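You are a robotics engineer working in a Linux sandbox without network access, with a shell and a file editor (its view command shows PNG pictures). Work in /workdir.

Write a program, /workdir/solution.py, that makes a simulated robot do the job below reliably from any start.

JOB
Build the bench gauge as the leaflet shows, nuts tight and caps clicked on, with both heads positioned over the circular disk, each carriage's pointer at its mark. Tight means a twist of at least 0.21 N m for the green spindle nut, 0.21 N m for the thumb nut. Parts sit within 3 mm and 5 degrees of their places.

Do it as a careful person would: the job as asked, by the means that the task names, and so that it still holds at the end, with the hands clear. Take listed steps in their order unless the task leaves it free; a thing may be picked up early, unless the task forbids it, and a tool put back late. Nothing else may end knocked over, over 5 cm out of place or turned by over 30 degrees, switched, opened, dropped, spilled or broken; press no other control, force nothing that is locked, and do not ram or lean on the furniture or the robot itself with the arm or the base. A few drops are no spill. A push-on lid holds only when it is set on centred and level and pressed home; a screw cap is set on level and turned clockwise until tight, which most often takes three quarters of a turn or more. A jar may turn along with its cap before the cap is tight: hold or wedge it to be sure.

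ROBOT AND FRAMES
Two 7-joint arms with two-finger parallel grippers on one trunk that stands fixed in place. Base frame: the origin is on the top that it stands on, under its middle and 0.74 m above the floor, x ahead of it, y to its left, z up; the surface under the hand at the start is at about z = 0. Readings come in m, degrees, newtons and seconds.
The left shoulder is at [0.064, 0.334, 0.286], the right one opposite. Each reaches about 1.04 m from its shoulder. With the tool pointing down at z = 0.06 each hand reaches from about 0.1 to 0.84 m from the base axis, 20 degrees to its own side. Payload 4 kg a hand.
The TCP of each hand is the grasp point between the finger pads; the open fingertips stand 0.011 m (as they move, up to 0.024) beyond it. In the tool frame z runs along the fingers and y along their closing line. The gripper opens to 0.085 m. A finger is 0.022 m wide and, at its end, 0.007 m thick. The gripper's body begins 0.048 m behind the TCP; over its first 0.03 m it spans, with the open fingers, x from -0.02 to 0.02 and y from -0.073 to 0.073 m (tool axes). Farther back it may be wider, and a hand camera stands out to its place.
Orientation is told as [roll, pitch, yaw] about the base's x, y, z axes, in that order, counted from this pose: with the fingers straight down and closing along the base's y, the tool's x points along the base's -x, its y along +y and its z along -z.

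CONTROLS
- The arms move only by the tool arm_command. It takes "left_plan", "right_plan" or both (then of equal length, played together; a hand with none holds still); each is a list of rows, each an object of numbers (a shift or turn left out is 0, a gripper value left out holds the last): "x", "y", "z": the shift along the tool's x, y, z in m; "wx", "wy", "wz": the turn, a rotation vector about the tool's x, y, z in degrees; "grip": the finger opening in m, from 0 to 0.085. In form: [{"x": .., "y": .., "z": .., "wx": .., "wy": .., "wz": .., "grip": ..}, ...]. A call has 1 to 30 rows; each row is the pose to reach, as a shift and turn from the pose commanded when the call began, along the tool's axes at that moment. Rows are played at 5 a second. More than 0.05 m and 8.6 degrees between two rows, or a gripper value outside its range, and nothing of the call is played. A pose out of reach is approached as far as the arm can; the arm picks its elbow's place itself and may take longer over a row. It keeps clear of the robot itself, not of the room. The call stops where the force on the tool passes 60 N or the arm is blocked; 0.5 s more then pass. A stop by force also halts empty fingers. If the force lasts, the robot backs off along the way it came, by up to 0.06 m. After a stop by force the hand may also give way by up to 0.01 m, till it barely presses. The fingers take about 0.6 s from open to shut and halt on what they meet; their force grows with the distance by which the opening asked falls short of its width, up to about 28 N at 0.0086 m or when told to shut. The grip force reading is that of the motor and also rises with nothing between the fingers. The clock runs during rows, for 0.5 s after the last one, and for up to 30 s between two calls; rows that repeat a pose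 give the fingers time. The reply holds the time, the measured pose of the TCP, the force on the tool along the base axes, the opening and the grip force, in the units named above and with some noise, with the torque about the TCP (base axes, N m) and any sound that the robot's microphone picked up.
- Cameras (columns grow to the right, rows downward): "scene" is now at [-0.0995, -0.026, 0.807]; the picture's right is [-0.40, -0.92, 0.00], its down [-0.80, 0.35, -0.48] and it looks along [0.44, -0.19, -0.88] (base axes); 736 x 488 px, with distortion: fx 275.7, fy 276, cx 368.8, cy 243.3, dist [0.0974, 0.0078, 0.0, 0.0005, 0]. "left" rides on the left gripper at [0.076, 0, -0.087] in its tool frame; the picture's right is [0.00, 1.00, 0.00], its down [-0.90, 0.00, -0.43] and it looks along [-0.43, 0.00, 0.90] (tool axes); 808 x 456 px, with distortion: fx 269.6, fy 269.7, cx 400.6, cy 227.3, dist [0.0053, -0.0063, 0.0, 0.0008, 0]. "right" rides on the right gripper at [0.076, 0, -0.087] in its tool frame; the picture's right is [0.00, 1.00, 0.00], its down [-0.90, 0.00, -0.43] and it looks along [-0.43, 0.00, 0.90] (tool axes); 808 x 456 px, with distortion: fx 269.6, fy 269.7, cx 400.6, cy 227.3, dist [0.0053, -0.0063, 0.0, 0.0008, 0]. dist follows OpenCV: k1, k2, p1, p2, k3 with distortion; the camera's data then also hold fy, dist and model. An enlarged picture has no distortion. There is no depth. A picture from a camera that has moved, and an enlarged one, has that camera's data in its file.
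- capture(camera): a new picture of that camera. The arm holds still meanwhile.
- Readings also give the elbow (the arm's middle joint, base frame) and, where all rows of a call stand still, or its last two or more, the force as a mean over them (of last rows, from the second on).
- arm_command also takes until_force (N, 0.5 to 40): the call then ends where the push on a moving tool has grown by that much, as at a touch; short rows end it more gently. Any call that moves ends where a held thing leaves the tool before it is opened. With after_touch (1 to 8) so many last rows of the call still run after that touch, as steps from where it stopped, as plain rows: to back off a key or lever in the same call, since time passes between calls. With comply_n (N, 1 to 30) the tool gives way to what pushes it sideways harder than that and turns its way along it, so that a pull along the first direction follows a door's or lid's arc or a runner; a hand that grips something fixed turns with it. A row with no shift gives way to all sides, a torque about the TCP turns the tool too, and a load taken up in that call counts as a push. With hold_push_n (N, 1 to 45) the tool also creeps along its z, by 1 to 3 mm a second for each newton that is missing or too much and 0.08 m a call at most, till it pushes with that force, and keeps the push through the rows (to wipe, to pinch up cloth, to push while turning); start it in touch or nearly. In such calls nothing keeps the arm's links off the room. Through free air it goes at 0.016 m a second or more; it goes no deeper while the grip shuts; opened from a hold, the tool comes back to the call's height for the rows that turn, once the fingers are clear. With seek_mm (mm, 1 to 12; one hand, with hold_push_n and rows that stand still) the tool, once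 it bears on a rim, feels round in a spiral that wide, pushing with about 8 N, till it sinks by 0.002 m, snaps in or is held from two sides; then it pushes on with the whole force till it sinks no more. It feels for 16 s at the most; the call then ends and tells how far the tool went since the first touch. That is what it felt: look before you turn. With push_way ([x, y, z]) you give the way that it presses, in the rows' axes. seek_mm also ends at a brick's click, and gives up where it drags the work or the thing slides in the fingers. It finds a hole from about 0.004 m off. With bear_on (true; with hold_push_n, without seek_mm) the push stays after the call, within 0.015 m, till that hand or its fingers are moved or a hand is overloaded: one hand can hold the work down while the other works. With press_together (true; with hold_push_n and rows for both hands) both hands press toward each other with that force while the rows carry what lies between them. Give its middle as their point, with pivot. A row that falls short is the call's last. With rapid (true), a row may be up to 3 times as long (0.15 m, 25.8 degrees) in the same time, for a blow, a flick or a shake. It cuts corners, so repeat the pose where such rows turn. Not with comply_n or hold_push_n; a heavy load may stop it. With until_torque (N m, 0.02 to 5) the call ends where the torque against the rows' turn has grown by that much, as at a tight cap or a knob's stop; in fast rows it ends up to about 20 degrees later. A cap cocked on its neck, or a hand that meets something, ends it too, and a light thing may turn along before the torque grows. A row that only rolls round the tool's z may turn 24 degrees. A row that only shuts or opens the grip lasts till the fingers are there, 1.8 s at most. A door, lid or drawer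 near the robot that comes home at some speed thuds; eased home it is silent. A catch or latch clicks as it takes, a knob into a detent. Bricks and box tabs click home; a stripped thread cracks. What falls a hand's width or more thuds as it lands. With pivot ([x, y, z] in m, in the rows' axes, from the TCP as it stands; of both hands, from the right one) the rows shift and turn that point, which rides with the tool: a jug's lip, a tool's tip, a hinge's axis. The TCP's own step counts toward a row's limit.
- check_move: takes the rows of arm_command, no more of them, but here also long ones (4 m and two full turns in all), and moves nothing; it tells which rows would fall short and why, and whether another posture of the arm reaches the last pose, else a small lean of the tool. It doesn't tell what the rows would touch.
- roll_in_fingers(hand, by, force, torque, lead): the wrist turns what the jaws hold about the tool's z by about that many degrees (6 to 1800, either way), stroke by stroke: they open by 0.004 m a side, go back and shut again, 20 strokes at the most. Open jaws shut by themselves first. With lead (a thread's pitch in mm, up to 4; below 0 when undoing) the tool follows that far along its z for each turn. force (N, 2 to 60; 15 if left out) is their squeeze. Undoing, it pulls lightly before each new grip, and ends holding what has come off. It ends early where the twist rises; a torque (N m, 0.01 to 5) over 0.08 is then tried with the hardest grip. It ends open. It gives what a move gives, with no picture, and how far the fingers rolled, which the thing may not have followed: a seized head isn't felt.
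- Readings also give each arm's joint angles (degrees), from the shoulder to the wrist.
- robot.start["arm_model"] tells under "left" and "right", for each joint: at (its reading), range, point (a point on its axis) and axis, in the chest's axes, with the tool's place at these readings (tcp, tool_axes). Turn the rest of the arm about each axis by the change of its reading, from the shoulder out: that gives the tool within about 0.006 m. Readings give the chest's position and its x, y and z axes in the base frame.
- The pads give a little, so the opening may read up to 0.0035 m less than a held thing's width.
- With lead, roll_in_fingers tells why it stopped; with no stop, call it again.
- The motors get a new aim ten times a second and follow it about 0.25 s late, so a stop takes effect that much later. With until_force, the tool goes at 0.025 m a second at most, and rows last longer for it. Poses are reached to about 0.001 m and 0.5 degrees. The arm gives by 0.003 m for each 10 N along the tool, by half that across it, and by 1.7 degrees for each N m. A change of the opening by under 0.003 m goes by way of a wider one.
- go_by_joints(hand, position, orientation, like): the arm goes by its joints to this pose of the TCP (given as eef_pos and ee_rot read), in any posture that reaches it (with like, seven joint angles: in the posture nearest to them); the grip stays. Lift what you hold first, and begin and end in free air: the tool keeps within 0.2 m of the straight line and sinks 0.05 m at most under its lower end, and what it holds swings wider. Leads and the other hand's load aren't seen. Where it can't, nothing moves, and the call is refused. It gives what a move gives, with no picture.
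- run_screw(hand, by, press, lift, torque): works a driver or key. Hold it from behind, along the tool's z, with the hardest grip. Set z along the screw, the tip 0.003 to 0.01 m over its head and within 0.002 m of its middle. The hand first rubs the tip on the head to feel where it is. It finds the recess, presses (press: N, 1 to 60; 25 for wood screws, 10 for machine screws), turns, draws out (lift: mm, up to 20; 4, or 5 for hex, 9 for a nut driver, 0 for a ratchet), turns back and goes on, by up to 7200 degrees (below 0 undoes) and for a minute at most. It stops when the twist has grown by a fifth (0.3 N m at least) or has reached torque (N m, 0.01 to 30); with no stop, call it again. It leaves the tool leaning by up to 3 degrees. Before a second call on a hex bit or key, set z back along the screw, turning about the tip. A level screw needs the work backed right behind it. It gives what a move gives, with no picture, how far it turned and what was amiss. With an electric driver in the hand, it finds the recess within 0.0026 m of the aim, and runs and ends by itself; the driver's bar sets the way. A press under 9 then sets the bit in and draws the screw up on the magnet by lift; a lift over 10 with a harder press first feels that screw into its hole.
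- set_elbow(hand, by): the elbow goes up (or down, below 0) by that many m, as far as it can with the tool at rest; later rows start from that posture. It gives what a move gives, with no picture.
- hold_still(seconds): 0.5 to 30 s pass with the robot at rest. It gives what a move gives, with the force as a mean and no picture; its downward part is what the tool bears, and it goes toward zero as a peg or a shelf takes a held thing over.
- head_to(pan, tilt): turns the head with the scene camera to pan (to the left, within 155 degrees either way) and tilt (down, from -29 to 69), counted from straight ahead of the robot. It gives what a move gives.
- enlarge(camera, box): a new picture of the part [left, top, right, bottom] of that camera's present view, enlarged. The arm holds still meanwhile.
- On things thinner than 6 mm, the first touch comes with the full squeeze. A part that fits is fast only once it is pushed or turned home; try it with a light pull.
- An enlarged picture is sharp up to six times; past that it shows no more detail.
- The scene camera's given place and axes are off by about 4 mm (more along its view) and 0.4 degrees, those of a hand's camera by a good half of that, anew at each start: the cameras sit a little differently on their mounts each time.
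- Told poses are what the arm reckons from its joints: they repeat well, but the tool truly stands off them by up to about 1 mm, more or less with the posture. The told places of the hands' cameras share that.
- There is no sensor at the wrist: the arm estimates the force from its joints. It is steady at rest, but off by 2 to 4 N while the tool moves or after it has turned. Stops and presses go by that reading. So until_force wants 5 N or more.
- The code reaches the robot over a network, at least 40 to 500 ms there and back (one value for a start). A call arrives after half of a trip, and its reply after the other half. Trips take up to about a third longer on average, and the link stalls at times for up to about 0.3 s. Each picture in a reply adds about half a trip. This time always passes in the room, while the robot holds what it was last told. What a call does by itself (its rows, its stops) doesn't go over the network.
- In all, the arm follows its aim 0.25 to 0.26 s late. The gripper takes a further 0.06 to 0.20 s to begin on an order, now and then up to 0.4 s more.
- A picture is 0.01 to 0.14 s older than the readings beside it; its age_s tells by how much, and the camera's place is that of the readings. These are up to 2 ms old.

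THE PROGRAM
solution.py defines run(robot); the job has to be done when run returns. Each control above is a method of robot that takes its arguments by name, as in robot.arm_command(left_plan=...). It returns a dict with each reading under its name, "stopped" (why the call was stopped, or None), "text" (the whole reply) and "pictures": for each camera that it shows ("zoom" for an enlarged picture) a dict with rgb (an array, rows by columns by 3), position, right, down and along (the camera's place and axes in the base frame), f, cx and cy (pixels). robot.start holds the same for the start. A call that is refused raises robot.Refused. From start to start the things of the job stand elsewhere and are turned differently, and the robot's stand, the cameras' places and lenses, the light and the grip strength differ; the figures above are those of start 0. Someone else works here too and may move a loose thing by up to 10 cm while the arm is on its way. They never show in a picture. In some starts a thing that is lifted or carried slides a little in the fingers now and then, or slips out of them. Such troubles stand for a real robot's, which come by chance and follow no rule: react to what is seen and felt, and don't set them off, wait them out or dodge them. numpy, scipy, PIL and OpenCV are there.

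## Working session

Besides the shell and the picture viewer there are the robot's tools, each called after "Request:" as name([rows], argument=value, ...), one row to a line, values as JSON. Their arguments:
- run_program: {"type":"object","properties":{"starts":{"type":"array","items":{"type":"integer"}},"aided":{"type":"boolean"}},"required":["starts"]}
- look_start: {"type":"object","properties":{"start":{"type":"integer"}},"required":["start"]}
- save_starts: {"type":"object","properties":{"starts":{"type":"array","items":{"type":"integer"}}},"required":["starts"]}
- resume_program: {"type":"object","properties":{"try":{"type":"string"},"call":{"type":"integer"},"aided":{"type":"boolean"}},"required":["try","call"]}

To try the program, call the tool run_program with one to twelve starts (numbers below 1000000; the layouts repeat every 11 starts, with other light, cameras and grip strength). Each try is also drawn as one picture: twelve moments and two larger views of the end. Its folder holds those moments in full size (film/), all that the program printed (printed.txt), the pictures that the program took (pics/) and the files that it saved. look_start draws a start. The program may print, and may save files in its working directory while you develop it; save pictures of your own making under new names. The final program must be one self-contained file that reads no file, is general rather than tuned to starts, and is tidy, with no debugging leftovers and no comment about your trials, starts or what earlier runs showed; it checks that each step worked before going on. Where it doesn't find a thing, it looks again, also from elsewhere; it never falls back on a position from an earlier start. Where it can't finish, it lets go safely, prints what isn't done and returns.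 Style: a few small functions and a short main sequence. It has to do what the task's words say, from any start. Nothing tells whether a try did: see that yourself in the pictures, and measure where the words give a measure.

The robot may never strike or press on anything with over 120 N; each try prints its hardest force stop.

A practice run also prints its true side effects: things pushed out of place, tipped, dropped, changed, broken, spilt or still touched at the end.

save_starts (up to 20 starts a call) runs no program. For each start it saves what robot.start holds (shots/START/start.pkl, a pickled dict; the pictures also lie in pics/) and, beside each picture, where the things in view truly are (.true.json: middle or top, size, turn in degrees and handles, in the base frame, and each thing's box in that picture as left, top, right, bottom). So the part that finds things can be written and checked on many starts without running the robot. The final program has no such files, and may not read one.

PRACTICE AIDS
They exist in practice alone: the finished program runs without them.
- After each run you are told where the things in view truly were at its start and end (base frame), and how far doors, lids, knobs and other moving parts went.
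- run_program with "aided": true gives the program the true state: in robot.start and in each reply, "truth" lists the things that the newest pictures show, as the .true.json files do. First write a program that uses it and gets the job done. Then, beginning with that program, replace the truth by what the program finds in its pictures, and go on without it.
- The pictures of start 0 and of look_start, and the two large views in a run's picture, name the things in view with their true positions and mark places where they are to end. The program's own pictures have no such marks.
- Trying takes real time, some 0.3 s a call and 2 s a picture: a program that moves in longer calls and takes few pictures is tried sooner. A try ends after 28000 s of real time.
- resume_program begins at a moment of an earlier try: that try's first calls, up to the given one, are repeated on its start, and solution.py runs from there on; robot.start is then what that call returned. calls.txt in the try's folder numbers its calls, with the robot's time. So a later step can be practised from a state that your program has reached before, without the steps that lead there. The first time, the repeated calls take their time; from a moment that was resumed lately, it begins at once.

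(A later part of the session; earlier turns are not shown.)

```bash
cd /workdir; sed -n 1,300p dev/h_hand.py
```

```text
# ---------------------------------------------------------------- choosing a grasp

HOVER = 0.08                            # the hand looks at a thing from so far before it grips
LET_GO = 0.008                          # how much the fingers open to let go
GRIP_STYLES = [(0, False), (15, False), (30, False), (0, True), (15, True), (45, False), (30, True), (55, False),
               (45, True), (55, True), (75, False), (90, False), (110, False), (135, False)]    # lean, and whether skewed


@dataclass
class Site:
    """Where a thing belongs; entry is how far above that its foot clears what it goes onto."""
    pose: Pose
    entry: float = 0.0

    def holds(self, pose):
        """Whether a thing at that pose has gone on, if not all the way."""
        return apart(pose.at, self.pose.at) < 5 * MM and pose.tilt < 10 and abs(self.short(pose)) < self.entry - 1 * MM

    def short(self, pose):
        return pose.at[2] - self.pose.at[2]


@dataclass
class Plan:
    arm: Arm
    start: Pose                         # the thing's pose, spun about its axis to suit the grasp
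    grasp: Pose                         # the tool in the thing's frame
    opening: float
    skew: Pose                          # the fingers close from so far off that grasp, and bring the thing in line
    site: Site = None
    way: list = None                    # from high up to where the hand looks; empty if there is none
    approach: list = None               # from there to the grip

    @property
    def grip(self):
        return self.start @ self.grasp @ self.skew


def alike(kind, pose):
    """The poses that make no difference to a thing."""
    if pose.lying:
        pose = Pose(pose.at, turn(UP, bearing(pose.axes[:, 2])) @ turn(Y, pose.tilt))
        return [pose, pose.spun(180)]
    return [pose.spun(spin) for spin in np.arange(0, 360, kind.period or 15)]


def skew_limits(thing):
    """How far to one side, and how far tipped sideways, the fingers may close on a thing."""
    kind = thing.kind
    if kind.height > 0.025 or thing.pose.tilt > 30:
        return 0.0, 0.0
    return 0.016, min(np.degrees(np.arcsin((kind.height - 6 * MM) / (kind.width + 12 * MM))), 20)


def skew_of(kind, offset, angle):
    pad = (tip_reach(kind.width) - 7 * MM) * UP
    return Pose(pad + offset * Y, turn(X, angle)) @ Pose(-pad)


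def grasp_of(thing, yaw, lean, tips, spot, skew):
    """The tool's pose in a thing's frame, with the lower corner of the pads on it but clear of its support."""
    kind, axes = thing.kind, tool(yaw, lean)
    point, width = vec(spot, 0, (tips + 7) * MM), kind.girth(tips * MM)
    pad = vec(-8 * MM * np.sin(np.radians(lean)), 0, tip_reach(width) - 7 * MM)
    grasp = Pose(point - axes @ pad, axes)
    corners = np.array(list(product((-0.011, 0.011), (-width / 2 - 0.011, width / 2 + 0.011), [tip_reach(width)])))
    start = min(alike(kind, thing.pose), key=lambda pose: (pose @ grasp).axes[2, 2])
    lacking = thing.lowest + 2 * MM - (start @ grasp @ skew).of(corners)[:, 2].min()
    return grasp + max(lacking, 0) * start.axes[2]


def ease(arm, pose, opening, room, extra=0.0):
    """A cost for a pose of the hand, by posture and by how crowded it is there; None if it cannot be taken."""
    if pose.axes[2, 2] > -0.5 or not STRETCH[0] < arm.chain.stretch(pose) < STRETCH[1]:
        return None
    left = gaps(pose, opening, room)
    angles = arm.chain.posture(pose) if left.min() >= 0 else None
    if angles is None:
        return None
    return extra + strain(arm, pose, angles) + 0.03 * abs(angles[6]) + 1.5 * np.exp(-left / (4 * MM)).sum()


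def best_few(options, count=4):
    return sorted((option for option in options if option[0] is not None), key=lambda option: option[0])[:count]


def plain_grips(cell, thing, size, skewed):
    """For each grasp with a lean of that size: its cost, and the best few ways to get it, each with a cost."""
    kind, room, (offset, angle) = thing.kind, cell.room(), skew_limits(thing)
    yaws = {0: (0,), 120: range(0, 120, 15), 360: (0, 180)}[kind.period]
    skews = [(offset, 0), (0, angle), (-offset, 0), (0, -angle)] * (offset > 0) if skewed else [(0, 0)]
    for arm, lean, yaw, tips, spot, (aside, roll) in product(cell.arms.values(), {size, -size}, yaws,
                                                             kind.holds(size), kind.spots, skews):
        skew = skew_of(kind, aside, roll)
        grasp = grasp_of(thing, yaw, lean, tips, spot, skew)
        ways = ((Plan(arm, pose, grasp, kind.span(grasp) + spare + 2 * abs(aside), skew), 8 * (spare < 0.01))
                for pose, spare in product(alike(kind, thing.pose), (0.014, 0.007)))
        yield (6 * kind.tips.index(tips) + 6 * kind.spots.index(spot) + 4 * arm.parked,
               best_few((ease(arm, plan.grip, plan.opening, room, cost), plan) for plan, cost in ways if plan.opening <= OPEN))


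def roomiest(cell, stance, low, high, count):
    """For each arm, settings between bounds that leave the hand most room; stance tells their pose, opening and cost."""
    room = cell.room()

    def cramp(settings):
        pose, opening, cost = stance(np.clip(settings, low, high))
        left = np.minimum(gaps(pose, opening, room), 0.01)
        return cost + np.log(np.exp(-left / MM).sum()) + 300 * max(pose.axes[2, 2] + 0.51, 0)

    seeds = sorted(cell.chance.uniform(low, high, (110 * count, len(low))), key=cramp)[:11 * count]
    for arm in cell.arms.values():
        for seed in islice((seed for seed in seeds if arm.chain.posture(stance(seed)[0]) is not None), count):
            steps = np.minimum(0.3 * (high - low), 10) * np.sign(high + low - 2 * seed)
            options = dict(initial_simplex=np.vstack([seed, seed + np.diag(steps)]), maxfev=25 * len(low))
            yield arm, np.clip(minimize(cramp, seed, method="Nelder-Mead", options=options).x, low, high)


def tuned_grips(cell, thing):
    """The same for a tight corner, from grasps that are tuned for room."""
    kind, (offset, angle), most = thing.kind, skew_limits(thing), thing.pose.tilt + 60

    def plan_for(arm, settings):
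        yaw, lean, tips, spot, aside, roll = settings
        skew, tips = skew_of(kind, aside, roll), min(kind.holds(lean), key=lambda listed: abs(listed - tips))
        grasp = grasp_of(thing, 180 * round(yaw / 180) if kind.period == 360 else yaw, lean, tips, spot, skew)
        return Plan(arm, thing.pose, grasp, min(kind.span(grasp) + 0.007 + 2 * abs(aside), OPEN), skew)

    def stance(settings):
        plan = plan_for(None, settings)
        return plan.grip, plan.opening, 0

    low = vec(-20, -most, min(kind.tips), min(kind.spots), -offset, -angle)
    high = vec(380, most, max(kind.tips), max(kind.spots), offset, angle)
    for plan in (plan_for(*found) for found in roomiest(cell, stance, low, high, 8)):
        yield 0, best_few([(ease(plan.arm, plan.grip, plan.opening, cell.room()), plan)])


def grip_rounds(cell, thing):
    """Lists of the grips that the room allows, those with the least lean first."""
    for grips in (*(plain_grips(cell, thing, *style) for style in GRIP_STYLES), tuned_grips(cell, thing)):
        yield [(habit, picks) for habit, picks in grips if picks]


def plans(cell, thing, rounds, sites):
    """Ways to take a thing to one of the sites, a few from each round of grips."""
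    kind, room, emptied = thing.kind, cell.room(), cell.room([thing])
    for grips in rounds if sites else ():
        options = []
        for habit, picks in grips:
            arm, grasp = picks[0][1].arm, picks[0][1].grasp
            places = best_few((ease(arm, pose @ grasp, kind.span(grasp) + LET_GO, emptied, 20 * apart(pose.at, thing.pose.at)),
                               Site(pose, site.entry)) for site in sites for pose in alike(kind, site.pose))
            options += [(habit + cost, plan, places) for cost, plan in picks if places and plan.way != []]
        given = []
        for _, plan, places in sorted(options, key=lambda option: option[0] + option[2][0][0])[:16]:
            novel = all(plan.arm is not other.arm or length(swing_between(plan.grip.axes, other.grip.axes)) > 25 for other in given)
            if novel and len(given) < 3 and (plan.way or lead_in(plan, kind, room)):
                plan.site = next((site for _, site in places if can_deliver(plan, site, kind, emptied)), None)
                if plan.site:
                    given.append(plan)
                    yield plan


def above(site, grasp):
    return site.pose @ grasp + (site.entry + 0.01) * UP


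def lead_in(plan, kind, room):
    """Find the way down to a grip, with a place on it from which the camera sees the thing."""
    arm, grip, top = plan.arm, plan.grip, plan.start.of(kind.paint[:, :3] * 0.9) + 0.004 * UP
    others = Room([solid for solid in room.solids if length(solid.pose.at - plan.start.of(kind.middle)) > kind.radius])
    rising = ascent(arm, grip.backed(HOVER), plan.opening, room) if passable(arm, [grip, grip.backed(HOVER)], plan.opening, room) else None
    rising = [grip, *rising] if rising else ascent(arm, grip, plan.opening, room)
    dense = [grip, *between(rising, 0.01, 10)] if rising else []
    for k, pose in enumerate(dense):
        if (HOVER - 0.005 < length(pose.at - grip.at) < 0.2
                and (others + placed(PALM, pose)).hides(top, pose.of(CAMERA.at)).mean() < 0.15):
            passed = [p for p in rising if any(length(p.at - q.at) < 1e-6 for q in dense[:k])]
            plan.way, plan.approach = rising[len(passed):][::-1] + [pose], passed[::-1]
            return True
    plan.way = []
    return False


def can_deliver(plan, site, kind, room):
    """Whether there is a way from a grip to a site, with room there for the hand to let go and leave."""
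    arm, end = plan.arm, site.pose @ plan.grasp
    if site.holds(plan.start):
        return length(swing_between(plan.start.axes, site.pose.axes)) < 10
    return (passable(arm, [above(site, plan.grasp), end, end.backed(HOVER)], kind.span(plan.grasp) + LET_GO, room)
            and carry_way(arm, plan.grip, above(site, plan.grasp), kind, plan.grasp, room))


def checked_way(arm, lead, site, kind, grasp, room):
    """A way from the end of some poses to a site that the robot agrees to, if need be wider round its shoulders."""
    for radius, skip in ((64, 0), (80, 0), (64, 2), (100, 0), (80, 2), (64, 3)):
        way = carry_way(arm, lead[-1], above(site, grasp), kind, grasp, room + shoulders(radius, 285 - radius), skip)
        if way and arm.reaches(lead + way):
            return way
        if lead[-1] is not arm.aim and not arm.reaches(lead):
            break
    return None


def free_sites(cell, thing, near, tilt=0, drop=0.0):
    """Clear places on the bench where a thing can be put down and gripped from straight above."""
    kind, room, right = thing.kind, cell.room([thing]), cell.arms["right"]
    points = [vec(x, y, 0) for x in np.arange(0.22, 0.485 - kind.radius, 0.02) for y in np.arange(-0.74, 0.3, 0.02)]
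    points = [p for p in points if 0.29 < right.chain.stretch(Pose(p + 0.03 * UP, DOWN)) < 0.66
              and Room(room.solids[1:]).distance(p + np.outer((0.005, 0.08, 0.15), UP)).min() > kind.radius + 0.045]
    points = sorted(points, key=lambda p: apart(p, near))
    points = points[:8:7] + [min(points, key=lambda p: apart(p, side)) for side in ((0.33, 0.12), (0.33, -0.58)) if points]
    foot = dict(kind.rests_on).get(tilt, 0) + drop
    return [Site(Pose(p + foot * UP, turn(UP, yaw) @ turn(Y, tilt)), 0.002) for p in points
            for yaw in (range(0, 360, 45) if tilt or kind.period == 360 else (0,))]


def headroom(point, walls):
    """A measure of the room for a hand over a point, taken over the ways that it may lean."""
    ways = np.array([tool(yaw, lean)[:, 2] for yaw, lean in product(range(0, 360, 30), (5, 15, 30, 45))])
    backs, needs = vec(0.01, 0.035, 0.07, 0.11, 0.16, 0.22), vec(0.025, 0.04, 0.06, 0.07, 0.055, 0.05)
    return np.clip((walls.distance(point - ways[:, None] * backs[:, None]) - needs).min(1), -0.05, 0.005).mean()


def outlets(cell, thing):
    """Free shifts of a thing over what it lies on that give it more headroom, the best first."""
    walls, skin = Room(cell.room([thing]).solids[1:]), thing.pose.of(thing.kind.skin)
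    least, now, options = min(walls.distance(skin).min(), 4 * MM) - 1 * MM, headroom(thing.middle, walls), []
    for angle in range(0, 360, 15) if least > -5 * MM else ():
        free = takewhile(lambda shift: walls.distance(skin + shift).min() > least and on_bench(thing.middle + 1.5 * shift),
                         np.outer(np.arange(0.01, 0.085, 0.01), heading(angle)))
        options += [(headroom(thing.middle + shift, walls) - now - 0.02 * length(shift), shift) for shift in list(free)[1::2]]
    return [shift for gain, shift in sorted(options, key=lambda option: -option[0]) if gain > 0]


def pushing_poses(cell, thing, ahead):
    """For each arm, poses of the shut fingers just behind a thing that is to be pushed ahead, the best first."""
    own, across, points = Room(thing.solids), np.cross(UP, ahead), hand_points(0)[0]
    centre = np.average([s.pose.at for s in thing.solids], 0, [s.half.prod() for s in thing.solids])
    backs = np.outer(np.arange(-0.09, 0, 0.003), ahead)

    def stance(settings):
        pitch, roll, spin, aside = settings
        axes = turn(across, pitch) @ turn(ahead, roll) @ tool(bearing(ahead) + 90 * round(spin / 90))
        pose = Pose(centre + aside * across, axes).backed(tip_reach(0) - 5 * MM)
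        pose = pose + (max(thing.lowest, 0) + 3.5 * MM - pose.of(points)[:, 2].min()) * UP
        left = np.minimum.accumulate(own.distance(pose.of(points) + backs[:, None]).min(1))
        back = np.interp(-4 * MM, -left, backs @ ahead)
        return pose + back * ahead, 0, 0.04 * max(pitch, 0) + 0.008 * abs(roll) + 200 * abs(aside)

    found = roomiest(cell, stance, vec(-58, -58, -44, -0.009), vec(58, 58, 314, 0.009), 3)
    stances = [(arm, *stance(settings)) for arm, settings in found]
    return [option[1:] for option in best_few(((ease(arm, pose, 0, cell.room(), 10 * cost), arm, pose)
                                               for arm, pose, _, cost in stances), 6)]


def shoves(cell, thing):
    """Ways to push a thing toward the open: the arm, its poses from high up to the end, and the thing's shift."""
    room, emptied, starts = cell.room(), cell.room([thing]), {}
    for shift in outlets(cell, thing):
        angle, stroke = round(bearing(shift)), shift + 4 * MM * unit(shift)
        if angle not in starts:
            starts[angle] = pushing_poses(cell, thing, unit(shift))
        for arm, pose in starts[angle]:
            way = passable(arm, [pose, pose + stroke], 0, emptied) and ascent(arm, pose, 0, room)
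            if way and ascent(arm, pose + shift, 0, emptied):
                yield arm, [*way[::-1], pose + stroke], shift
                break


# ---------------------------------------------------------------- taking and placing

class Load:
    """A thing in the fingers."""

    def __init__(self, cell, arm, thing, grasp):
        self.cell, self.arm, self.thing, self.kind, self.grasp = cell, arm, thing, thing.kind, grasp
        self.width = self.kind.span(grasp)
        self.fast = False                   # whether it may have caught on its stud or pin
        self.known = True                   # whether the last look showed how it sits in the fingers

    @property
    def pose(self):
        return self.arm.pose @ self.grasp.inverse()

    @property
    def held(self):
        return abs(self.arm.width - self.width + 1.5 * MM) < 4 * MM

    def check(self):
        """Look whether the thing has slid in the fingers, unless something hides it, and reckon with where it is now."""
        arm, kind, expected = self.arm, self.kind, self.pose
        pivot = arm.pose.of(vec(0, 0, tip_reach(self.width) - 7 * MM))
        view = arm.look(expected.of(kind.height / 2 * UP), 0.035 + max(kind.height, 2 * kind.radius))
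        room, (x, y, z) = self.cell.room([self.thing]), arm.pose.axes.T
        outline = outline_in(view, kind, expected, room)[0]
        if len(outline) < 0.5 * len(outline_in(view, kind, expected, Room(SURROUNDINGS))[0]):
```

```bash
cd /workdir; sed -n 300,560p dev/h_hand.py
```

```text
        if len(outline) < 0.5 * len(outline_in(view, kind, expected, Room(SURROUNDINGS))[0]):
            return
        guesses = [Pose(pivot + (dx * x + dz * z) * MM, turn(y, pitch)) @ (expected + -pivot)
                   for dx, dz, pitch in product(range(-9, 10, 2), range(-5, 12, 2), range(-20, 21, 4))]
        guesses.sort(key=lambda pose: -agreement(view, moved(outline, pose), 6.0))
        moves = np.array([[*x * MM, 0, 0, 0], [*z * MM, 0, 0, 0], [0, 0, 0, *y * 0.08 / max(kind.height, 2 * kind.radius)]])
        stayed = fit(kind, expected, [view], room, moves[:1])
        slid = best(fit(kind, pose, [view], room, moves) for pose in [expected, *guesses[:4]])
        log('inhand', kind.name, [(round(t.score, 2), np.round((t.pose.at - expected.at) @ arm.pose.axes / MM, 1), round(float(swing_between(expected.axes, t.pose.axes) @ (y @ expected.axes)), 1)) for t in (stayed, slid)])
        across = length(np.cross(slid.middle - expected.of(kind.middle), unit(expected.at - view.origin)))
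        evident = across > 1.2 * MM or length(swing_between(expected.axes, slid.pose.axes)) > 4
        found = slid if slid.score > stayed.score + (0.12 if evident else 0.26) else stayed
        if found.score > SURE and (found is slid or length(found.pose.at - expected.at) > 0.7 * MM):
            self.grasp = found.pose.inverse() @ arm.pose
        self.known = slid.score > 0.16

    def fits(self, site):
        """Whether the hand has room to set the thing on a site as it holds it now, and to leave."""
        end = site.pose @ self.grasp
        return self.known and passable(self.arm, [above(site, self.grasp), end, end.backed(HOVER)], self.width + LET_GO,
                                       self.cell.room([self.thing]), -3 * MM)

    def carry(self, site):
        """Bring the thing above a site, with a look at it before a long way down and after; True if it can go on."""
        arm = self.arm
        way = checked_way(arm, [arm.aim], site, self.kind, self.grasp, self.cell.room([self.thing]))
        if way is None:
            raise Mishap(f"there is no way to carry the {self.kind.name}")
        if way[-2].at[2] - way[-1].at[2] > 0.03:
            arm.go(way[:-1], step=0.035)
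            self.check()
            if not self.fits(site):
                return False
            way = [above(site, self.grasp)]
        arm.go(way, step=0.035)
        self.check()
        return self.fits(site)

    def lower(self, site, force=7):
        """Line the thing up over a site and lower it till it bears."""
        arm, end = self.arm, site.pose @ self.grasp
        if not site.holds(self.pose):
            arm.go([end + (site.entry + 3 * MM) * UP], step=0.01, swing=4.0)
            arm.settle(end + (site.entry + 3 * MM) * UP)
        arm.follow([end + -2 * MM * UP], step=0.005, until_force=force)
        if not self.held:
            raise Mishap(f"the {self.kind.name} left the fingers")

    def feel(self, force=12):
        """Feel for the way in where the thing bears on a rim, and push it on."""
        self.arm.play([{}] * 3, hold_push_n=force, seek_mm=4, push_way=(-self.arm.pose.axes[2]).tolist())
        self.arm.reaim()

    def release(self):
        """Let go and draw back to where the camera sees the thing."""
        arm, self.thing.pose = self.arm, self.pose
        arm.grip(self.width + LET_GO)
        arm.reaim()
        if not arm.follow([arm.aim.backed(0.025)], step=0.013):
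            arm.follow([arm.aim.backed(HOVER - 0.025)] * 2)

    def abandon(self):
        """Lower the thing on what lies under it and let go; it has to be found anew."""
        place = self.pose.at
        if self.held:
            self.arm.follow([self.arm.aim + -self.arm.aim.at[2] * UP], step=0.005, until_force=6)
            self.release()
        else:
            self.arm.grip(self.width + LET_GO)
        self.cell.lose(self.thing, place)


def close_look(cell, arm, thing):
    """A thing found anew near where it is thought to be, from where the hand is."""
    kind = thing.kind
    view = arm.look(thing.pose.of(kind.height / 2 * UP), 0.04 + max(kind.height, 2 * kind.radius))
    return match(kind, [thing.pose], view, cell.room([thing]), 0.008), view


def fresh_first(options, grips):
    """The plans in their order, but last those whose grip has been tried twice already."""
    stale = []
    for plan in options:
        if sum(length(plan.grip.at - grip.at) < 0.012 and length(swing_between(plan.grip.axes, grip.axes)) < 12 for grip in grips) < 2:
            yield plan
        else:
            stale.append(plan)
            if len(stale) > 3:
                break
    yield from stale


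def last_look(cell, arm, thing):
    """A thing as the hand finds it before it grips: still there, and not tipped over unnoticed."""
    kind, room = thing.kind, cell.room([thing])
    found, view = close_look(cell, arm, thing)
    if kind.rests_on and not thing.measured:
        other = match_at(kind, tipped(kind), view.pixel(thing.middle), 0, view, room)
        other = right_way_up(best([found, other]), [view], room)
        if other.score > SURE and other.pose.tilt > 30:
            thing.pose = other.pose
            raise Mishap(f"the {kind.name} lies tipped over")
    if found.score < SURE:
        cell.lose(thing, thing.pose.at)
        raise Mishap(f"the {kind.name} is not where it was")
    return found


def take(cell, thing, options):
    """Grip a thing by the first plan that the arm can follow; returns the load and its site, or None."""
    kind = thing.kind
    for plan in islice(fresh_first(options, cell.grips), 9):
        try:
            cell.travel(plan.arm, plan.way, plan.opening)
            if plan.site.holds(plan.start) or checked_way(plan.arm, plan.approach, plan.site, kind, plan.grasp, cell.room([thing])):
                break
        except Mishap as mishap:
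            print(mishap)
    else:
        return None
    arm, thing.pose = plan.arm, plan.start
    cell.grips.append(plan.grip)
    found = last_look(cell, arm, thing)
    log('take', show(found), 'was', show(thing), arm.side, 'lean', round(180 - plan.grasp.tilt), plan.opening)
    change, thing.pose = found.pose @ plan.start.inverse(), found.pose
    *approach, grip = [change @ pose for pose in plan.approach]
    if apart(grip.at, plan.grip.at) > 1.5 * MM and not passable(arm, [arm.aim, *approach, grip], plan.opening, cell.room(), -1 * MM):
        raise Mishap(f"the {kind.name} needs another grasp")
    approach = approach if approach and length(approach[-1].at - grip.at) < 0.025 else approach + [grip.backed(0.022)]
    tight = gaps(grip, plan.opening, cell.room([thing])).min() < 3 * MM and grip.tilt < 155
    arm.go(approach, step=0.02, **({"until_force": 15} if tight else {}))
    blocked = arm.follow([grip], step=0.006, until_force=10)
    if not blocked:
        arm.settle(grip)
        arm.grip(0)
    grasp = thing.pose.inverse() @ arm.pose @ plan.skew.inverse()
    load = Load(cell, arm, thing, grasp + (grasp.axes[:, 1] @ (plan.grasp.at - grasp.at)) * grasp.axes[:, 1])
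    if blocked or not load.held:
        cell.grips += [plan.grip] * bool(blocked)
        arm.grip(plan.opening)
        arm.follow([*approach[::-1], plan.way[-1]], step=0.02)
        cell.lose(thing, thing.pose.at)
        raise Mishap(f"the fingers did not get the {kind.name}")
    return load, plan.site


def put_down(load, site):
    """Set a thing down on the bench; True if it is known to lie at the site."""
    if not load.carry(site):
        load.abandon()
        return False
    load.lower(site, force=6)
    load.release()
    foot = dict(load.kind.rests_on[:1]).get(round(site.pose.tilt, 1), 0)
    load.thing.pose = Pose(at_height(load.thing.pose.at, foot), site.pose.axes)
    return True


def get_rid_of(load):
    """After a mishap: put a thing that is still held down on the bench, or else on what lies under it."""
    cell, arm, thing, kind = load.cell, load.arm, load.thing, load.kind
    for site in free_sites(cell, thing, arm.pose.at) if load.held else ():
        twists = ((0.1 * length(swing_between(load.pose.axes, pose.axes)), pose) for pose in alike(kind, site.pose))
        options = [(ease(arm, pose @ load.grasp, load.width + LET_GO, cell.room([thing]), cost), pose) for cost, pose in twists]
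        for _, pose in best_few(options)[:3:2]:
            try:
                if load.held:
                    return put_down(load, Site(pose, site.entry))
            except Mishap as mishap:
                print(mishap)
    load.abandon()


def set_aside(load, site):
    try:
        put_down(load, site)
    except Mishap:
        get_rid_of(load)
        raise


def loose(cell, kind):
    """A thing of a kind that is not fitted yet, with its pose known well enough to plan a grasp."""
    if cell.missing([kind]):
        hunt(cell, kind)
    thing = max((thing for thing in cell.all(kind) if not thing.fitted), key=lambda thing: thing.pose.at[0])
    thing.measured = kind.height > 0.05 or thing.pose.tilt > 30 or thing.pose.at[2] > 5 * MM
    if thing.measured:
        found = measure(cell, thing)
        log('measured', show(found), 'was', show(thing))
        if found.score < SURE:
            cell.lose(thing, thing.pose.at)
            raise Mishap(f"the {kind.name} is not where it was")
        thing.pose = found.pose
    return thing


def can_stand_up(cell, thing, pose):
    """Whether a thing that lay at a pose could be gripped slanting over its top end, as standing it up asks."""
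    kind, room = thing.kind, cell.room([thing])
    grasps = [grasp_of(Thing(kind, pose), 0, lean, kind.tips[0], 0, Pose(np.zeros(3))) for lean in (45, -45)]
    return any(ease(arm, option @ grasp, kind.width + 0.014, room) is not None
               for arm, option, grasp in product(cell.arms.values(), alike(kind, pose), grasps))


def stopovers(cell, thing):
    """Groups of sites for a change of grasp: upright if that can be done, else lying another way than now."""
    yield free_sites(cell, thing, thing.pose.at)
    for tilt, drop in product(dict(thing.kind.rests_on[:1]), (0.001, 0.005, 0.011)):
        sites = free_sites(cell, thing, thing.pose.at, tilt, drop)
        yield [site for site in sites if angle_between(site.pose.axes[:, 2], thing.pose.axes[:, 2]) > 30
               and can_stand_up(cell, thing, site.pose)]
    for tilt in dict(thing.kind.rests_on[:1]):
        yield free_sites(cell, thing, thing.pose.at, tilt, 0.005)


def shove(cell, thing):
    """Push a thing that no grasp reaches toward the open, if there is a way to; it has to be found anew."""
    for arm, way, shift in islice(shoves(cell, thing), 5):
        try:
            cell.travel(arm, way[:1] * 2, 0)
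        except Mishap as mishap:
            print(mishap)
            continue
        if arm.reaches(way[1:]):
            log('shove', show(thing), arm.side, shift / MM, 'lean', round(180 - way[-1].tilt))
            cell.lose(thing, thing.middle + shift)
            if not arm.follow(way[1:-1], step=0.02, until_force=10):
                arm.follow(way[-1:], step=0.004, until_force=12)
                arm.follow([arm.aim + -6 * MM * unit(shift)])
            return cell.rise(arm)
    cell.lose(thing, thing.middle)
    raise Mishap(f"no grasp was found for the {thing.kind.name}")


def fetch(cell, thing, site):
    """Take a thing in a grasp that suits the site, after putting or pushing it elsewhere if no grasp does."""
    kind = thing.kind
    for _ in range(5):
        rounds, *copies = tee(grip_rounds(cell, thing), 6)
        taken = take(cell, thing, plans(cell, thing, islice(rounds, 1 if kind.straight else None), [site]))
        if taken:
            return taken
        for rounds, sites in zip(copies, stopovers(cell, thing)):
            taken = take(cell, thing, plans(cell, thing, rounds, sites))
            if taken:
                set_aside(*taken)
                break
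        else:
            shove(cell, thing)
        thing = loose(cell, kind)
    raise Mishap(f"the {kind.name} is not in a good grasp yet")
```

```bash
cd /workdir; cat dev/i_job.py; sed -n 95,146p runs/032_start2/log.txt | cut -c1-230
```

```text
# ---------------------------------------------------------------- the steps of the leaflet

PITCH = 1.25                            # of the studs' thread, in mm
TIGHT = 0.21                            # N m
STROKE = 72                             # the wrist rolls so far to either side of its middle


def slide_on(load, site):
    """Lower a thing till it is home, feeling for the way in where it stops short."""
    load.lower(site)
    for _ in range(2):
        if site.short(load.pose) > 1.5 * MM:
            load.feel()
    log('short', load.kind.name, (load.pose.at - site.pose.at) / MM)
    if site.short(load.pose) > max(site.entry - 4 * MM, 1.5 * MM):
        load.arm.go([above(site, load.grasp)], step=0.01)
        raise Mishap(f"the {load.kind.name} did not go on")


def rolls(begin, end):
    return [{"wz": float(angle)} for angle in np.linspace(begin, end, int(abs(end - begin) / 23) + 2)[1:]]


def spin_down(load, site, depth):
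    """Run a nut down its stud by light strokes of the wrist, each about the stud's own axis."""
    arm, width = load.arm, load.width
    centre = Pose(at_height(site.pose.at, arm.aim.at[2]), tool(bearing(-arm.aim.axes[:, 0])))
    back = arm.reading("joint angles")[6] - STROKE
    begin, end, sunk = 0.0, max(back + 2 * STROKE, 48.0), 0.0
    arm.go([arm.aim + -1 * MM * UP])
    while sunk < depth:
        rows = [*rolls(0, end - begin), {"wz": float(end - begin), "grip": width + LET_GO}, *rolls(end - begin, back - begin)]
        if arm.play(rows)["stopped"]:
            return arm.reaim()
        sunk += (end - begin) / 360 * PITCH * MM
        arm.reaim(arm.aim.spun(back - begin))
        arm.go([centre.spun(back) + -sunk * UP])
        arm.grip(width - 4.5 * MM)
        begin, end = back, back + 2 * STROKE


def screw_on(load, site):
    """Set a nut on its stud and turn it till it is tight."""
    arm, name = load.arm, load.kind.name
    if not site.holds(load.pose) and (np.hypot(*load.grasp.inverse().at[:2]) > 1.2 * MM or load.grasp.tilt < 177):
        raise Mishap(f"the {name} sits askew in the fingers")
    load.lower(site, force=6)
    log('short', name, site.short(load.pose) / MM)
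    if not site.holds(load.pose):
        load.feel(8)
    if not site.holds(load.pose):
        raise Mishap(f"the {name} did not go on")
    load.fast = True
    spin_down(load, site, site.short(load.pose) - 1.2 * MM)
    for torque in (*[TIGHT + 0.07] * 3, *[TIGHT + 0.02] * 3):
        reply = arm.call("roll_in_fingers", hand=arm.side, by=400, force=15, torque=torque, lead=PITCH)
        arm.reaim()
        arm.go([Pose(at_height(site.pose.at, (site.pose @ load.grasp).at[2]), tool(bearing(-arm.aim.axes[:, 0])))])
        if "rose to the torque" in reply["text"]:
            log('short', name, site.short(load.pose) / MM)
            return nip_up(arm)
    raise Mishap(f"the {name} did not come tight")


def nip_up(arm):
    """A last slow stroke with the hardest grip, till the fingers slip on the nut."""
    if arm.reading("joint angles")[6] < -100:
        arm.go([arm.aim.spun(-60)])
    arm.grip(0)
    arm.follow([arm.aim.spun(24)], swing=3.0)


def click_on(load, site):
    """Set a cap on its pin and press it till it clicks."""
    arm = load.arm
    arm.heard.clear()
    load.lower(site, force=6)
    log('short', load.kind.name, site.short(load.pose) / MM)
    if site.short(load.pose) > 5 * MM:
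        load.feel(8)
    if site.short(load.pose) > 5 * MM:
        arm.go([above(site, load.grasp)], step=0.01)
        raise Mishap(f"the {load.kind.name} did not go on")
    load.fast, touch = True, arm.aim
    for depth, force in ((0.009, 28), (0.013, 34), (0.016, 40)):
        arm.follow([touch + -depth * UP], step=0.002, until_force=force)
        arm.go([Pose(at_height(touch.at, arm.pose.at[2] - 1 * MM), touch.axes)], step=0.004)
        log('short', load.kind.name, site.short(load.pose) / MM, arm.heard)
        if last_noise(arm) == "snap":
            return
    if site.short(load.pose) > 1.5 * MM:
        raise Mishap(f"the {load.kind.name} did not click on")


def last_noise(arm):
    """The last that was heard of a cap's catch: "snap" as it takes, "pop" as it comes off."""
    return ([None] + [word for noise in arm.heard for word in re.findall("snap|pop", noise)])[-1]


def seated(thing, site):
    turned = thing.kind.period and wrap(bearing(thing.pose.axes[:, 0]) - bearing(site.pose.axes[:, 0]), thing.kind.period)
    return site.holds(thing.pose) and abs(site.short(thing.pose)) < 2.2 * MM and max(thing.pose.tilt, abs(turned)) < 4.5


def confirm(cell, arm, thing, site):
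    """Look whether a thing that was let go of sits in its place; a second view settles any doubt."""
    if thing.kind in CAPS and last_noise(arm) == "pop":
        raise Mishap(f"the {thing.kind.name} came loose again")
    thing.pose = site.pose
    found, view = close_look(cell, arm, thing)
    log('confirm', show(found), (found.pose.at - site.pose.at) / MM)
    if found.score < SURE or apart(found.pose.at, site.pose.at) > 1.2 * MM:
        found = measure(cell, thing, [view])
        log('confirm2', show(found), (found.pose.at - site.pose.at) / MM)
    if found.score < SURE:
        cell.lose(thing, site.pose.at)
        raise Mishap(f"the {thing.kind.name} did not stay in its place")
    thing.pose = found.pose
    if not seated(thing, site):
        raise Mishap(f"the {thing.kind.name} does not sit right")


def site_on(cell, base, place, entry):
    """A level site at a place, given in mm, on a thing; one that can shift is looked at anew."""
    kind = base.kind
    view = kind is not FLANGE and cell.view(base.middle, 0.13, 0.04 + 2 * kind.radius)
    found = view and match(kind, [base.pose], view, cell.room([base]), 0.008)
    if found: log('base', show(found), (found.pose.at - base.pose.at) / MM)
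    if found and found.score > SURE:
        base.pose = found.pose
    return Site(Pose(base.pose.of(vec(*place) * MM)).spun(bearing(base.pose.axes[:, 0])), entry * MM)


def fit_part(cell, kind, base, place, entry, fasten=slide_on):
    """Fetch a part, fit it on another and check it; tries again after a mishap."""
    cell.grips.clear()
    for attempt in range(12):
        load = None
        try:
            if attempt == 7:
                look_again(cell)
            site, thing = site_on(cell, base, place, entry), loose(cell, kind)
            if fasten is not slide_on or not seated(thing, site):
                load, site = fetch(cell, thing, site)
                if not site.holds(load.pose) and not load.carry(site):
                    raise Mishap(f"the {kind.name} sits askew in the fingers")
                fasten(load, site)
                load.release()
                arm, thing, load = load.arm, load.thing, None
                confirm(cell, arm, thing, site)
            thing.fitted = True
            thing.pose = Pose(at_height(thing.pose.at, site.pose.at[2])).spun(bearing(thing.pose.axes[:, 0]))
            return thing
        except Mishap as mishap:
            print(mishap)
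            if load and load.fast:
                load.release()
            elif load:
                get_rid_of(load)
    raise Failed(f"the {kind.name} could not be fitted")


def pointer_error(cell, colour):
    """How far a carriage has to go along the rail to its mark; notes where the carriage is."""
    carriage, = cell.all(CARRIAGES[colour])
    rail = Pose(cell.gauge.of(vec(RAIL, 0.04 * SIDES[colour], 0)), cell.gauge.axes)
    eyes = []
    for _ in range(3):
        point = (rail.of(vec(-0.05, 0, 0.15)) + carriage.pose.of(vec(0, 0, 0.15))) / 2
        view = cell.view(point + 0.03 * UP, 0.09, 0.12 + apart(rail.at, carriage.pose.at), unlike=eyes)
        if view is None:
            break
        eyes.append(view.origin)
        room = cell.room([carriage])
        mark = match(MARKS[colour], [rail], view, room, 0.03)
        found = match(carriage.kind, [Pose(carriage.pose.at, rail.axes)], view, room, 0.01)
        found = fit(carriage.kind, Pose(found.pose.at, rail.axes), [view], room, SLIDES)
        log('pointer', show(mark), show(found))
        if min(mark.score, found.score) > SURE:
            carriage.pose = found.pose
            return (mark.pose.at - found.pose.at) @ rail.axes[:, 1]
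    raise Failed(f"the {colour} carriage and its mark were not seen")


def push_carriage(cell, carriage, distance):
    """Grip a carriage by its sides and slide it along the rail."""
    kind, room, shift = carriage.kind, cell.room([carriage]), distance * cell.gauge.axes[:, 1]
    opening = kind.width + 0.012
    for arm, yaw in product(cell.arms.values(), (180, 0)):
        grip = carriage.pose @ Pose(vec(0.022, 0, kind.tips[0] * MM + tip_reach(kind.width)), tool(yaw))
        way = ascent(arm, grip.backed(0.05), opening, room)
        if way and passable(arm, [grip.backed(0.05), grip, grip + shift, (grip + shift).backed(0.05)], opening, room):
            break
    else:
        raise Failed(f"the {kind.name} is out of reach")
    cell.travel(arm, way[::-1], opening)
    arm.go([grip], step=0.008, until_force=10)
    arm.settle(grip)
    arm.grip(0)
    arm.follow([grip + shift], step=0.008, until_force=25)
    lag = ((grip + shift).at - arm.pose.at) @ unit(shift)
    if 0.3 * MM < lag < 4 * MM:
        arm.play([arm.row(arm.aim + lag * unit(shift))])
    carriage.pose = carriage.pose + (arm.pose.at - grip.at) @ unit(shift) * unit(shift)
    arm.grip(opening)
    arm.reaim()
    arm.go([arm.aim.backed(0.06)], step=0.03)


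def set_carriage(cell, colour, tolerance=0.9 * MM):
    carriage, = cell.all(CARRIAGES[colour])
    for _ in range(5):
        error = pointer_error(cell, colour)
        if abs(error) < tolerance:
            return carriage
        try:
            push_carriage(cell, carriage, error)
        except Mishap as mishap:
            print(mishap)
        tolerance += 0.2 * MM
    raise Failed(f"the {colour} carriage's pointer is not at its mark")


def build(cell):
    """The leaflet's steps in their order; yields the name of each before it is done."""
    take_stock(cell)
    spindle = Thing(FLANGE, cell.gauge.spun(180))
    yield "spacer ring"
    fit_part(cell, RING, spindle, (0, 0, 40), 78)
    yield "turntable"
    turntable = fit_part(cell, TURNTABLE, spindle, (0, 0, 50), 68)
    yield "disk rests"
    for pin in PINS:
        fit_part(cell, REST, turntable, (*pin, 10), 9)
    yield "disk"
    fit_part(cell, DISK, spindle, (0, 0, 78), 40)
    yield "clamp collar"
    fit_part(cell, COLLAR, spindle, (0, 0, 98), 20)
    yield "spindle nut"
    fit_part(cell, GREEN_NUT, spindle, (0, 0, 108), 11, screw_on)
    yield "carriages"
    carriages = [set_carriage(cell, colour) for colour in SIDES]
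    yield "brackets"
    brackets = [fit_part(cell, BRACKET, carriage, (34.7, 0, 154), 21) for carriage in carriages]
    yield "thumb nuts"
    for colour, bracket in zip(SIDES, brackets):
        fit_part(cell, THUMB_NUT, bracket, (-34.7, 0, 12), 11, screw_on)
        set_carriage(cell, colour, 1.2 * MM)
    yield "heads"
    heads = [fit_part(cell, kind, bracket, (40.8, 0, -50), 62) for kind, bracket in zip(HEADS, brackets)]
    yield "caps"
    for kind, head in zip(CAPS, heads):
        fit_part(cell, kind, head, (0, 0, head.kind.height / MM - PEG), PEG + 1, click_on)
    yield "last check of the pointers"
    for colour in SIDES:
        set_carriage(cell, colour, 1.5 * MM)


def run(robot):
    cell, step = Cell(robot), "finding the parts"
    try:
        for step in build(cell):
            log('=====', step, cell.arms['right'].reply['t'], round(time.time() - T0))
            if step == 'spacer ring': [log(show(t)) for t in cell.things]
        print("The gauge is built.")
    except (Failed, Mishap) as trouble:
        print(f"Not done: {step} and all that follows, because {trouble}.")
    except Exception: traceback.print_exc(file=LOG); print('EXC')
    for arm in cell.arms.values():
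        try:
            cell.park(arm)
        except Mishap as mishap:
            print(mishap)
disk [404.6  15.7   0. ] yaw 0.0 tilt 0.0 s 0.71
lamp cap [ 461.1 -428.7    0. ] yaw 0.0 tilt 0.0 s 0.71
rack [184.9  54.2   0. ] yaw 90.0 tilt 0.0 s 0.69
head bracket [ 351.8 -753.5    0. ] yaw -98.5 tilt 0.0 s 0.69
disk rest [ 152.4 -255.9   -0. ] yaw 0.0 tilt 0.0 s 0.69
filter cap [ 417.  -179.6   -0. ] yaw 0.0 tilt 0.0 s 0.68
turntable [ 409.9 -570.8    0. ] yaw 59.3 tilt 0.0 s 0.65
## case filter cap
## no place filter cap
## case arm head
88 l arm_c  t 278.0 [150.6  69.1 233.3] [0.0, -15.0, -179.7] F [-1.7, 2.6, -3.3] w 0.0852 j3 -12.2 j7 -52.0 ex 0.0991 tz 0.44 
90 l look 23
91 l arm_c  t 281.4 [ 61.5  92.3 234. ] [0.2, 15.2, 150.1] F [-0.7, 1.9, -3.6] w 0.0852 j3 -38.2 j7 -77.9 ex 0.034 tz 0.07 
93 l look 24
measured arm head [103.2  68.5   0. ] yaw 0.0 tilt 0.0 s 0.79 was arm head [103.2  68.9   0. ] yaw 0.0 tilt 0.0 s 0.81
94 l arm_c  t 298.8 [ 61.4  92.3 300.2] [0.3, 15.1, 150.1] F [-0.7, 3.5, -5.5] w 0.0852 j3 -31.7 j7 -69.3 ex 0.0201 tz 0.03 
95 l go_by  t 304.8 [295.2 609.6 380.1] [0.2, 0.3, -130.2] F [0.5, 1.2, -4.5] w 0.0852 j3 1.8 j7 0.8 ex 0.089 tz 0.18 
96 r go_by  t 312.5 [178.7  68.7 299.6] [-0.4, 54.8, -0.4] F [1.3, -0.9, -0.5] w 0.0852 j3 -3.9 j7 135.5 ex 0.251 tz -0.3 
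97 r check every row is in reach
98 r arm_c  t 314.5 [178.2  68.2 142.7] [0.3, 55.2, 0.2] F [0.6, -1.8, 1.0] w 0.046 j3 -3.3 j7 148.5 ex 0.2971 tz -0.27 
99 r check every row is in reach
101 r look 25
take arm head [103.6  68.7   0. ] yaw 0.0 tilt 0.0 s 0.76 was arm head [103.2  68.5   0. ] yaw 0.0 tilt 0.0 s 0.81 right lean 55 0.046
102 r arm_c  t 320.2 [131.8  69.2 109.6] [0.2, 55.2, 0.2] F [0.4, -1.4, 0.4] w 0.046 j3 -5.4 j7 150.4 ex 0.2911 tz -0.26 
103 r arm_c {'until_force': 10} t 322.0 [113.4  68.6  97.3] [0.3, 55.2, 0.2] F [-0.1, -1.2, -0.3] w 0.046 j3 -5.2 j7 151.9 ex 0.285 tz -0.22 
104 r arm_c  t 323.4 [113.6  68.5  97.5] [0.0, 54.8, 0.0] F [-0.2, -0.5, -0.2] w 0.0316 j3 -5.1 j7 151.6 ex 0.2832 tz -0.09 
105 r check every row is in reach
106 r arm_c  t 329.4 [193.   97.1 192.6] [0.2, 12.1, -45.2] F [-1.8, -0.7, -2.9] w 0.0316 j3 16.7 j7 86.2 ex 0.103 tz 0.02 
107 r arm_c  t 331.8 [271.5 125.9 191.7] [0.2, -30.2, -90.0] F [-4.2, 2.1, -3.2] w 0.0316 j3 33.2 j7 33.2 ex 0.11 tz 0.43 
109 r look 26
inhand arm head [(np.float64(0.3), array([-0.5,  0. , -0. ]), 0.0), (0.44, array([17.2,  0. ,  8.4]), 10.3)]
110 r arm_c {'until_force': 6} t 340.9 [271.7 125.6  44.6] [0.1, -30.2, -89.9] F [-0.3, -0.3, 0.0] w 0.0316 j3 30.6 j7 31.6 ex 0.112 tz 0.17 
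111 r arm_c {'until_force': 6} t 342.8 [271.8 125.9  29. ] [0.2, -30.2, -89.9] F [0.1, -1.2, -0.9] w 0.0316 j3 31.3 j7 31.9 ex 0.1111 tz -0.04 ['stopped in row 5 (right hand): the force on the tool']
112 r arm_c  t 344.4 [271.7 126.   28.9] [0.2, -30.2, -89.9] F [-0.2, -1.0, -0.9] w 0.04 j3 31.3 j7 31.9 ex 0.1111 tz -0.05 
113 r arm_c  t 345.6 [271.5 138.3  50.8] [0.2, -30.2, -89.9] F [-1.0, 0.5, -0.9] w 0.04 j3 31.2 j7 31.1 ex 0.1139 tz -0.07 
114 r arm_c  t 347.0 [271.9 166.3  98.3] [0.2, -30.1, -89.9] F [0.5, 0.5, -0.9] w 0.04 j3 30.7 j7 29.3 ex 0.1262 tz -0.18 
115 r check every row is in reach
116 r arm_c  t 349.4 [266.2 150.8 300.4] [0.0, -15.1, -89.8] F [2.2, 0.4, 0.1] w 0.04 j3 32.3 j7 32.9 ex 0.1079 tz -0.27 
117 r go_by  t 351.8 [248.1 135.1 299.9] [0.1, -15.0, -60.2] F [1.5, -0.2, -0.4] w 0.04 j3 -1.7 j7 44.7 ex 0.1342 tz -0.2 
118 r check every row is in reach
119 r arm_c  t 353.6 [247.8 134.8 186.9] [-0.2, -15.0, -59.8] F [1.1, -1.2, -1.7] w 0.0852 j3 -2.6 j7 41.3 ex 0.143 tz -0.23 
121 r look 27
122 r arm_c  t 357.1 [272.2  44.6 187.4] [0.1, 15.1, -89.9] F [0.7, -0.1, -0.4] w 0.0852 j3 -5.7 j7 43.3 ex 0.144 tz -0.18 
124 r look 28
laid arm head [272.3  29.4   9.6] yaw -84.2 tilt 84.2 s 0.81 0.0451712698542719
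125 r arm_c  t 366.8 [271.4  45.1 300.6] [0.2, 15.0, -89.9] F [2.3, 0.2, 0.0] w 0.0852 j3 -5.8 j7 39.0 ex 0.1071 tz -0.13 
126 r go_by  t 371.5 [310.7  83.1 300. ] [-22.8, -21.6, 179.8] F [-0.2, -1.0, 1.5] w 0.0852 j3 0.6 j7 -33.4 ex 0.19 tz -0.43 
127 r check every row is in reach
128 r arm_c  t 373.4 [310.5  83.  299.7] [-23.1, -21.4, 180.0] F [-0.3, -1.2, 0.8] w 0.0 j3 0.5 j7 -33.0 ex 0.19 tz -0.48 
129 r check every row is in reach
shove arm head [272.3  29.4   9.6] yaw -84.2 tilt 84.2 s 0.81 right [-43.1713  -0.      -0.    ] lean 31
Traceback (most recent call last):
```

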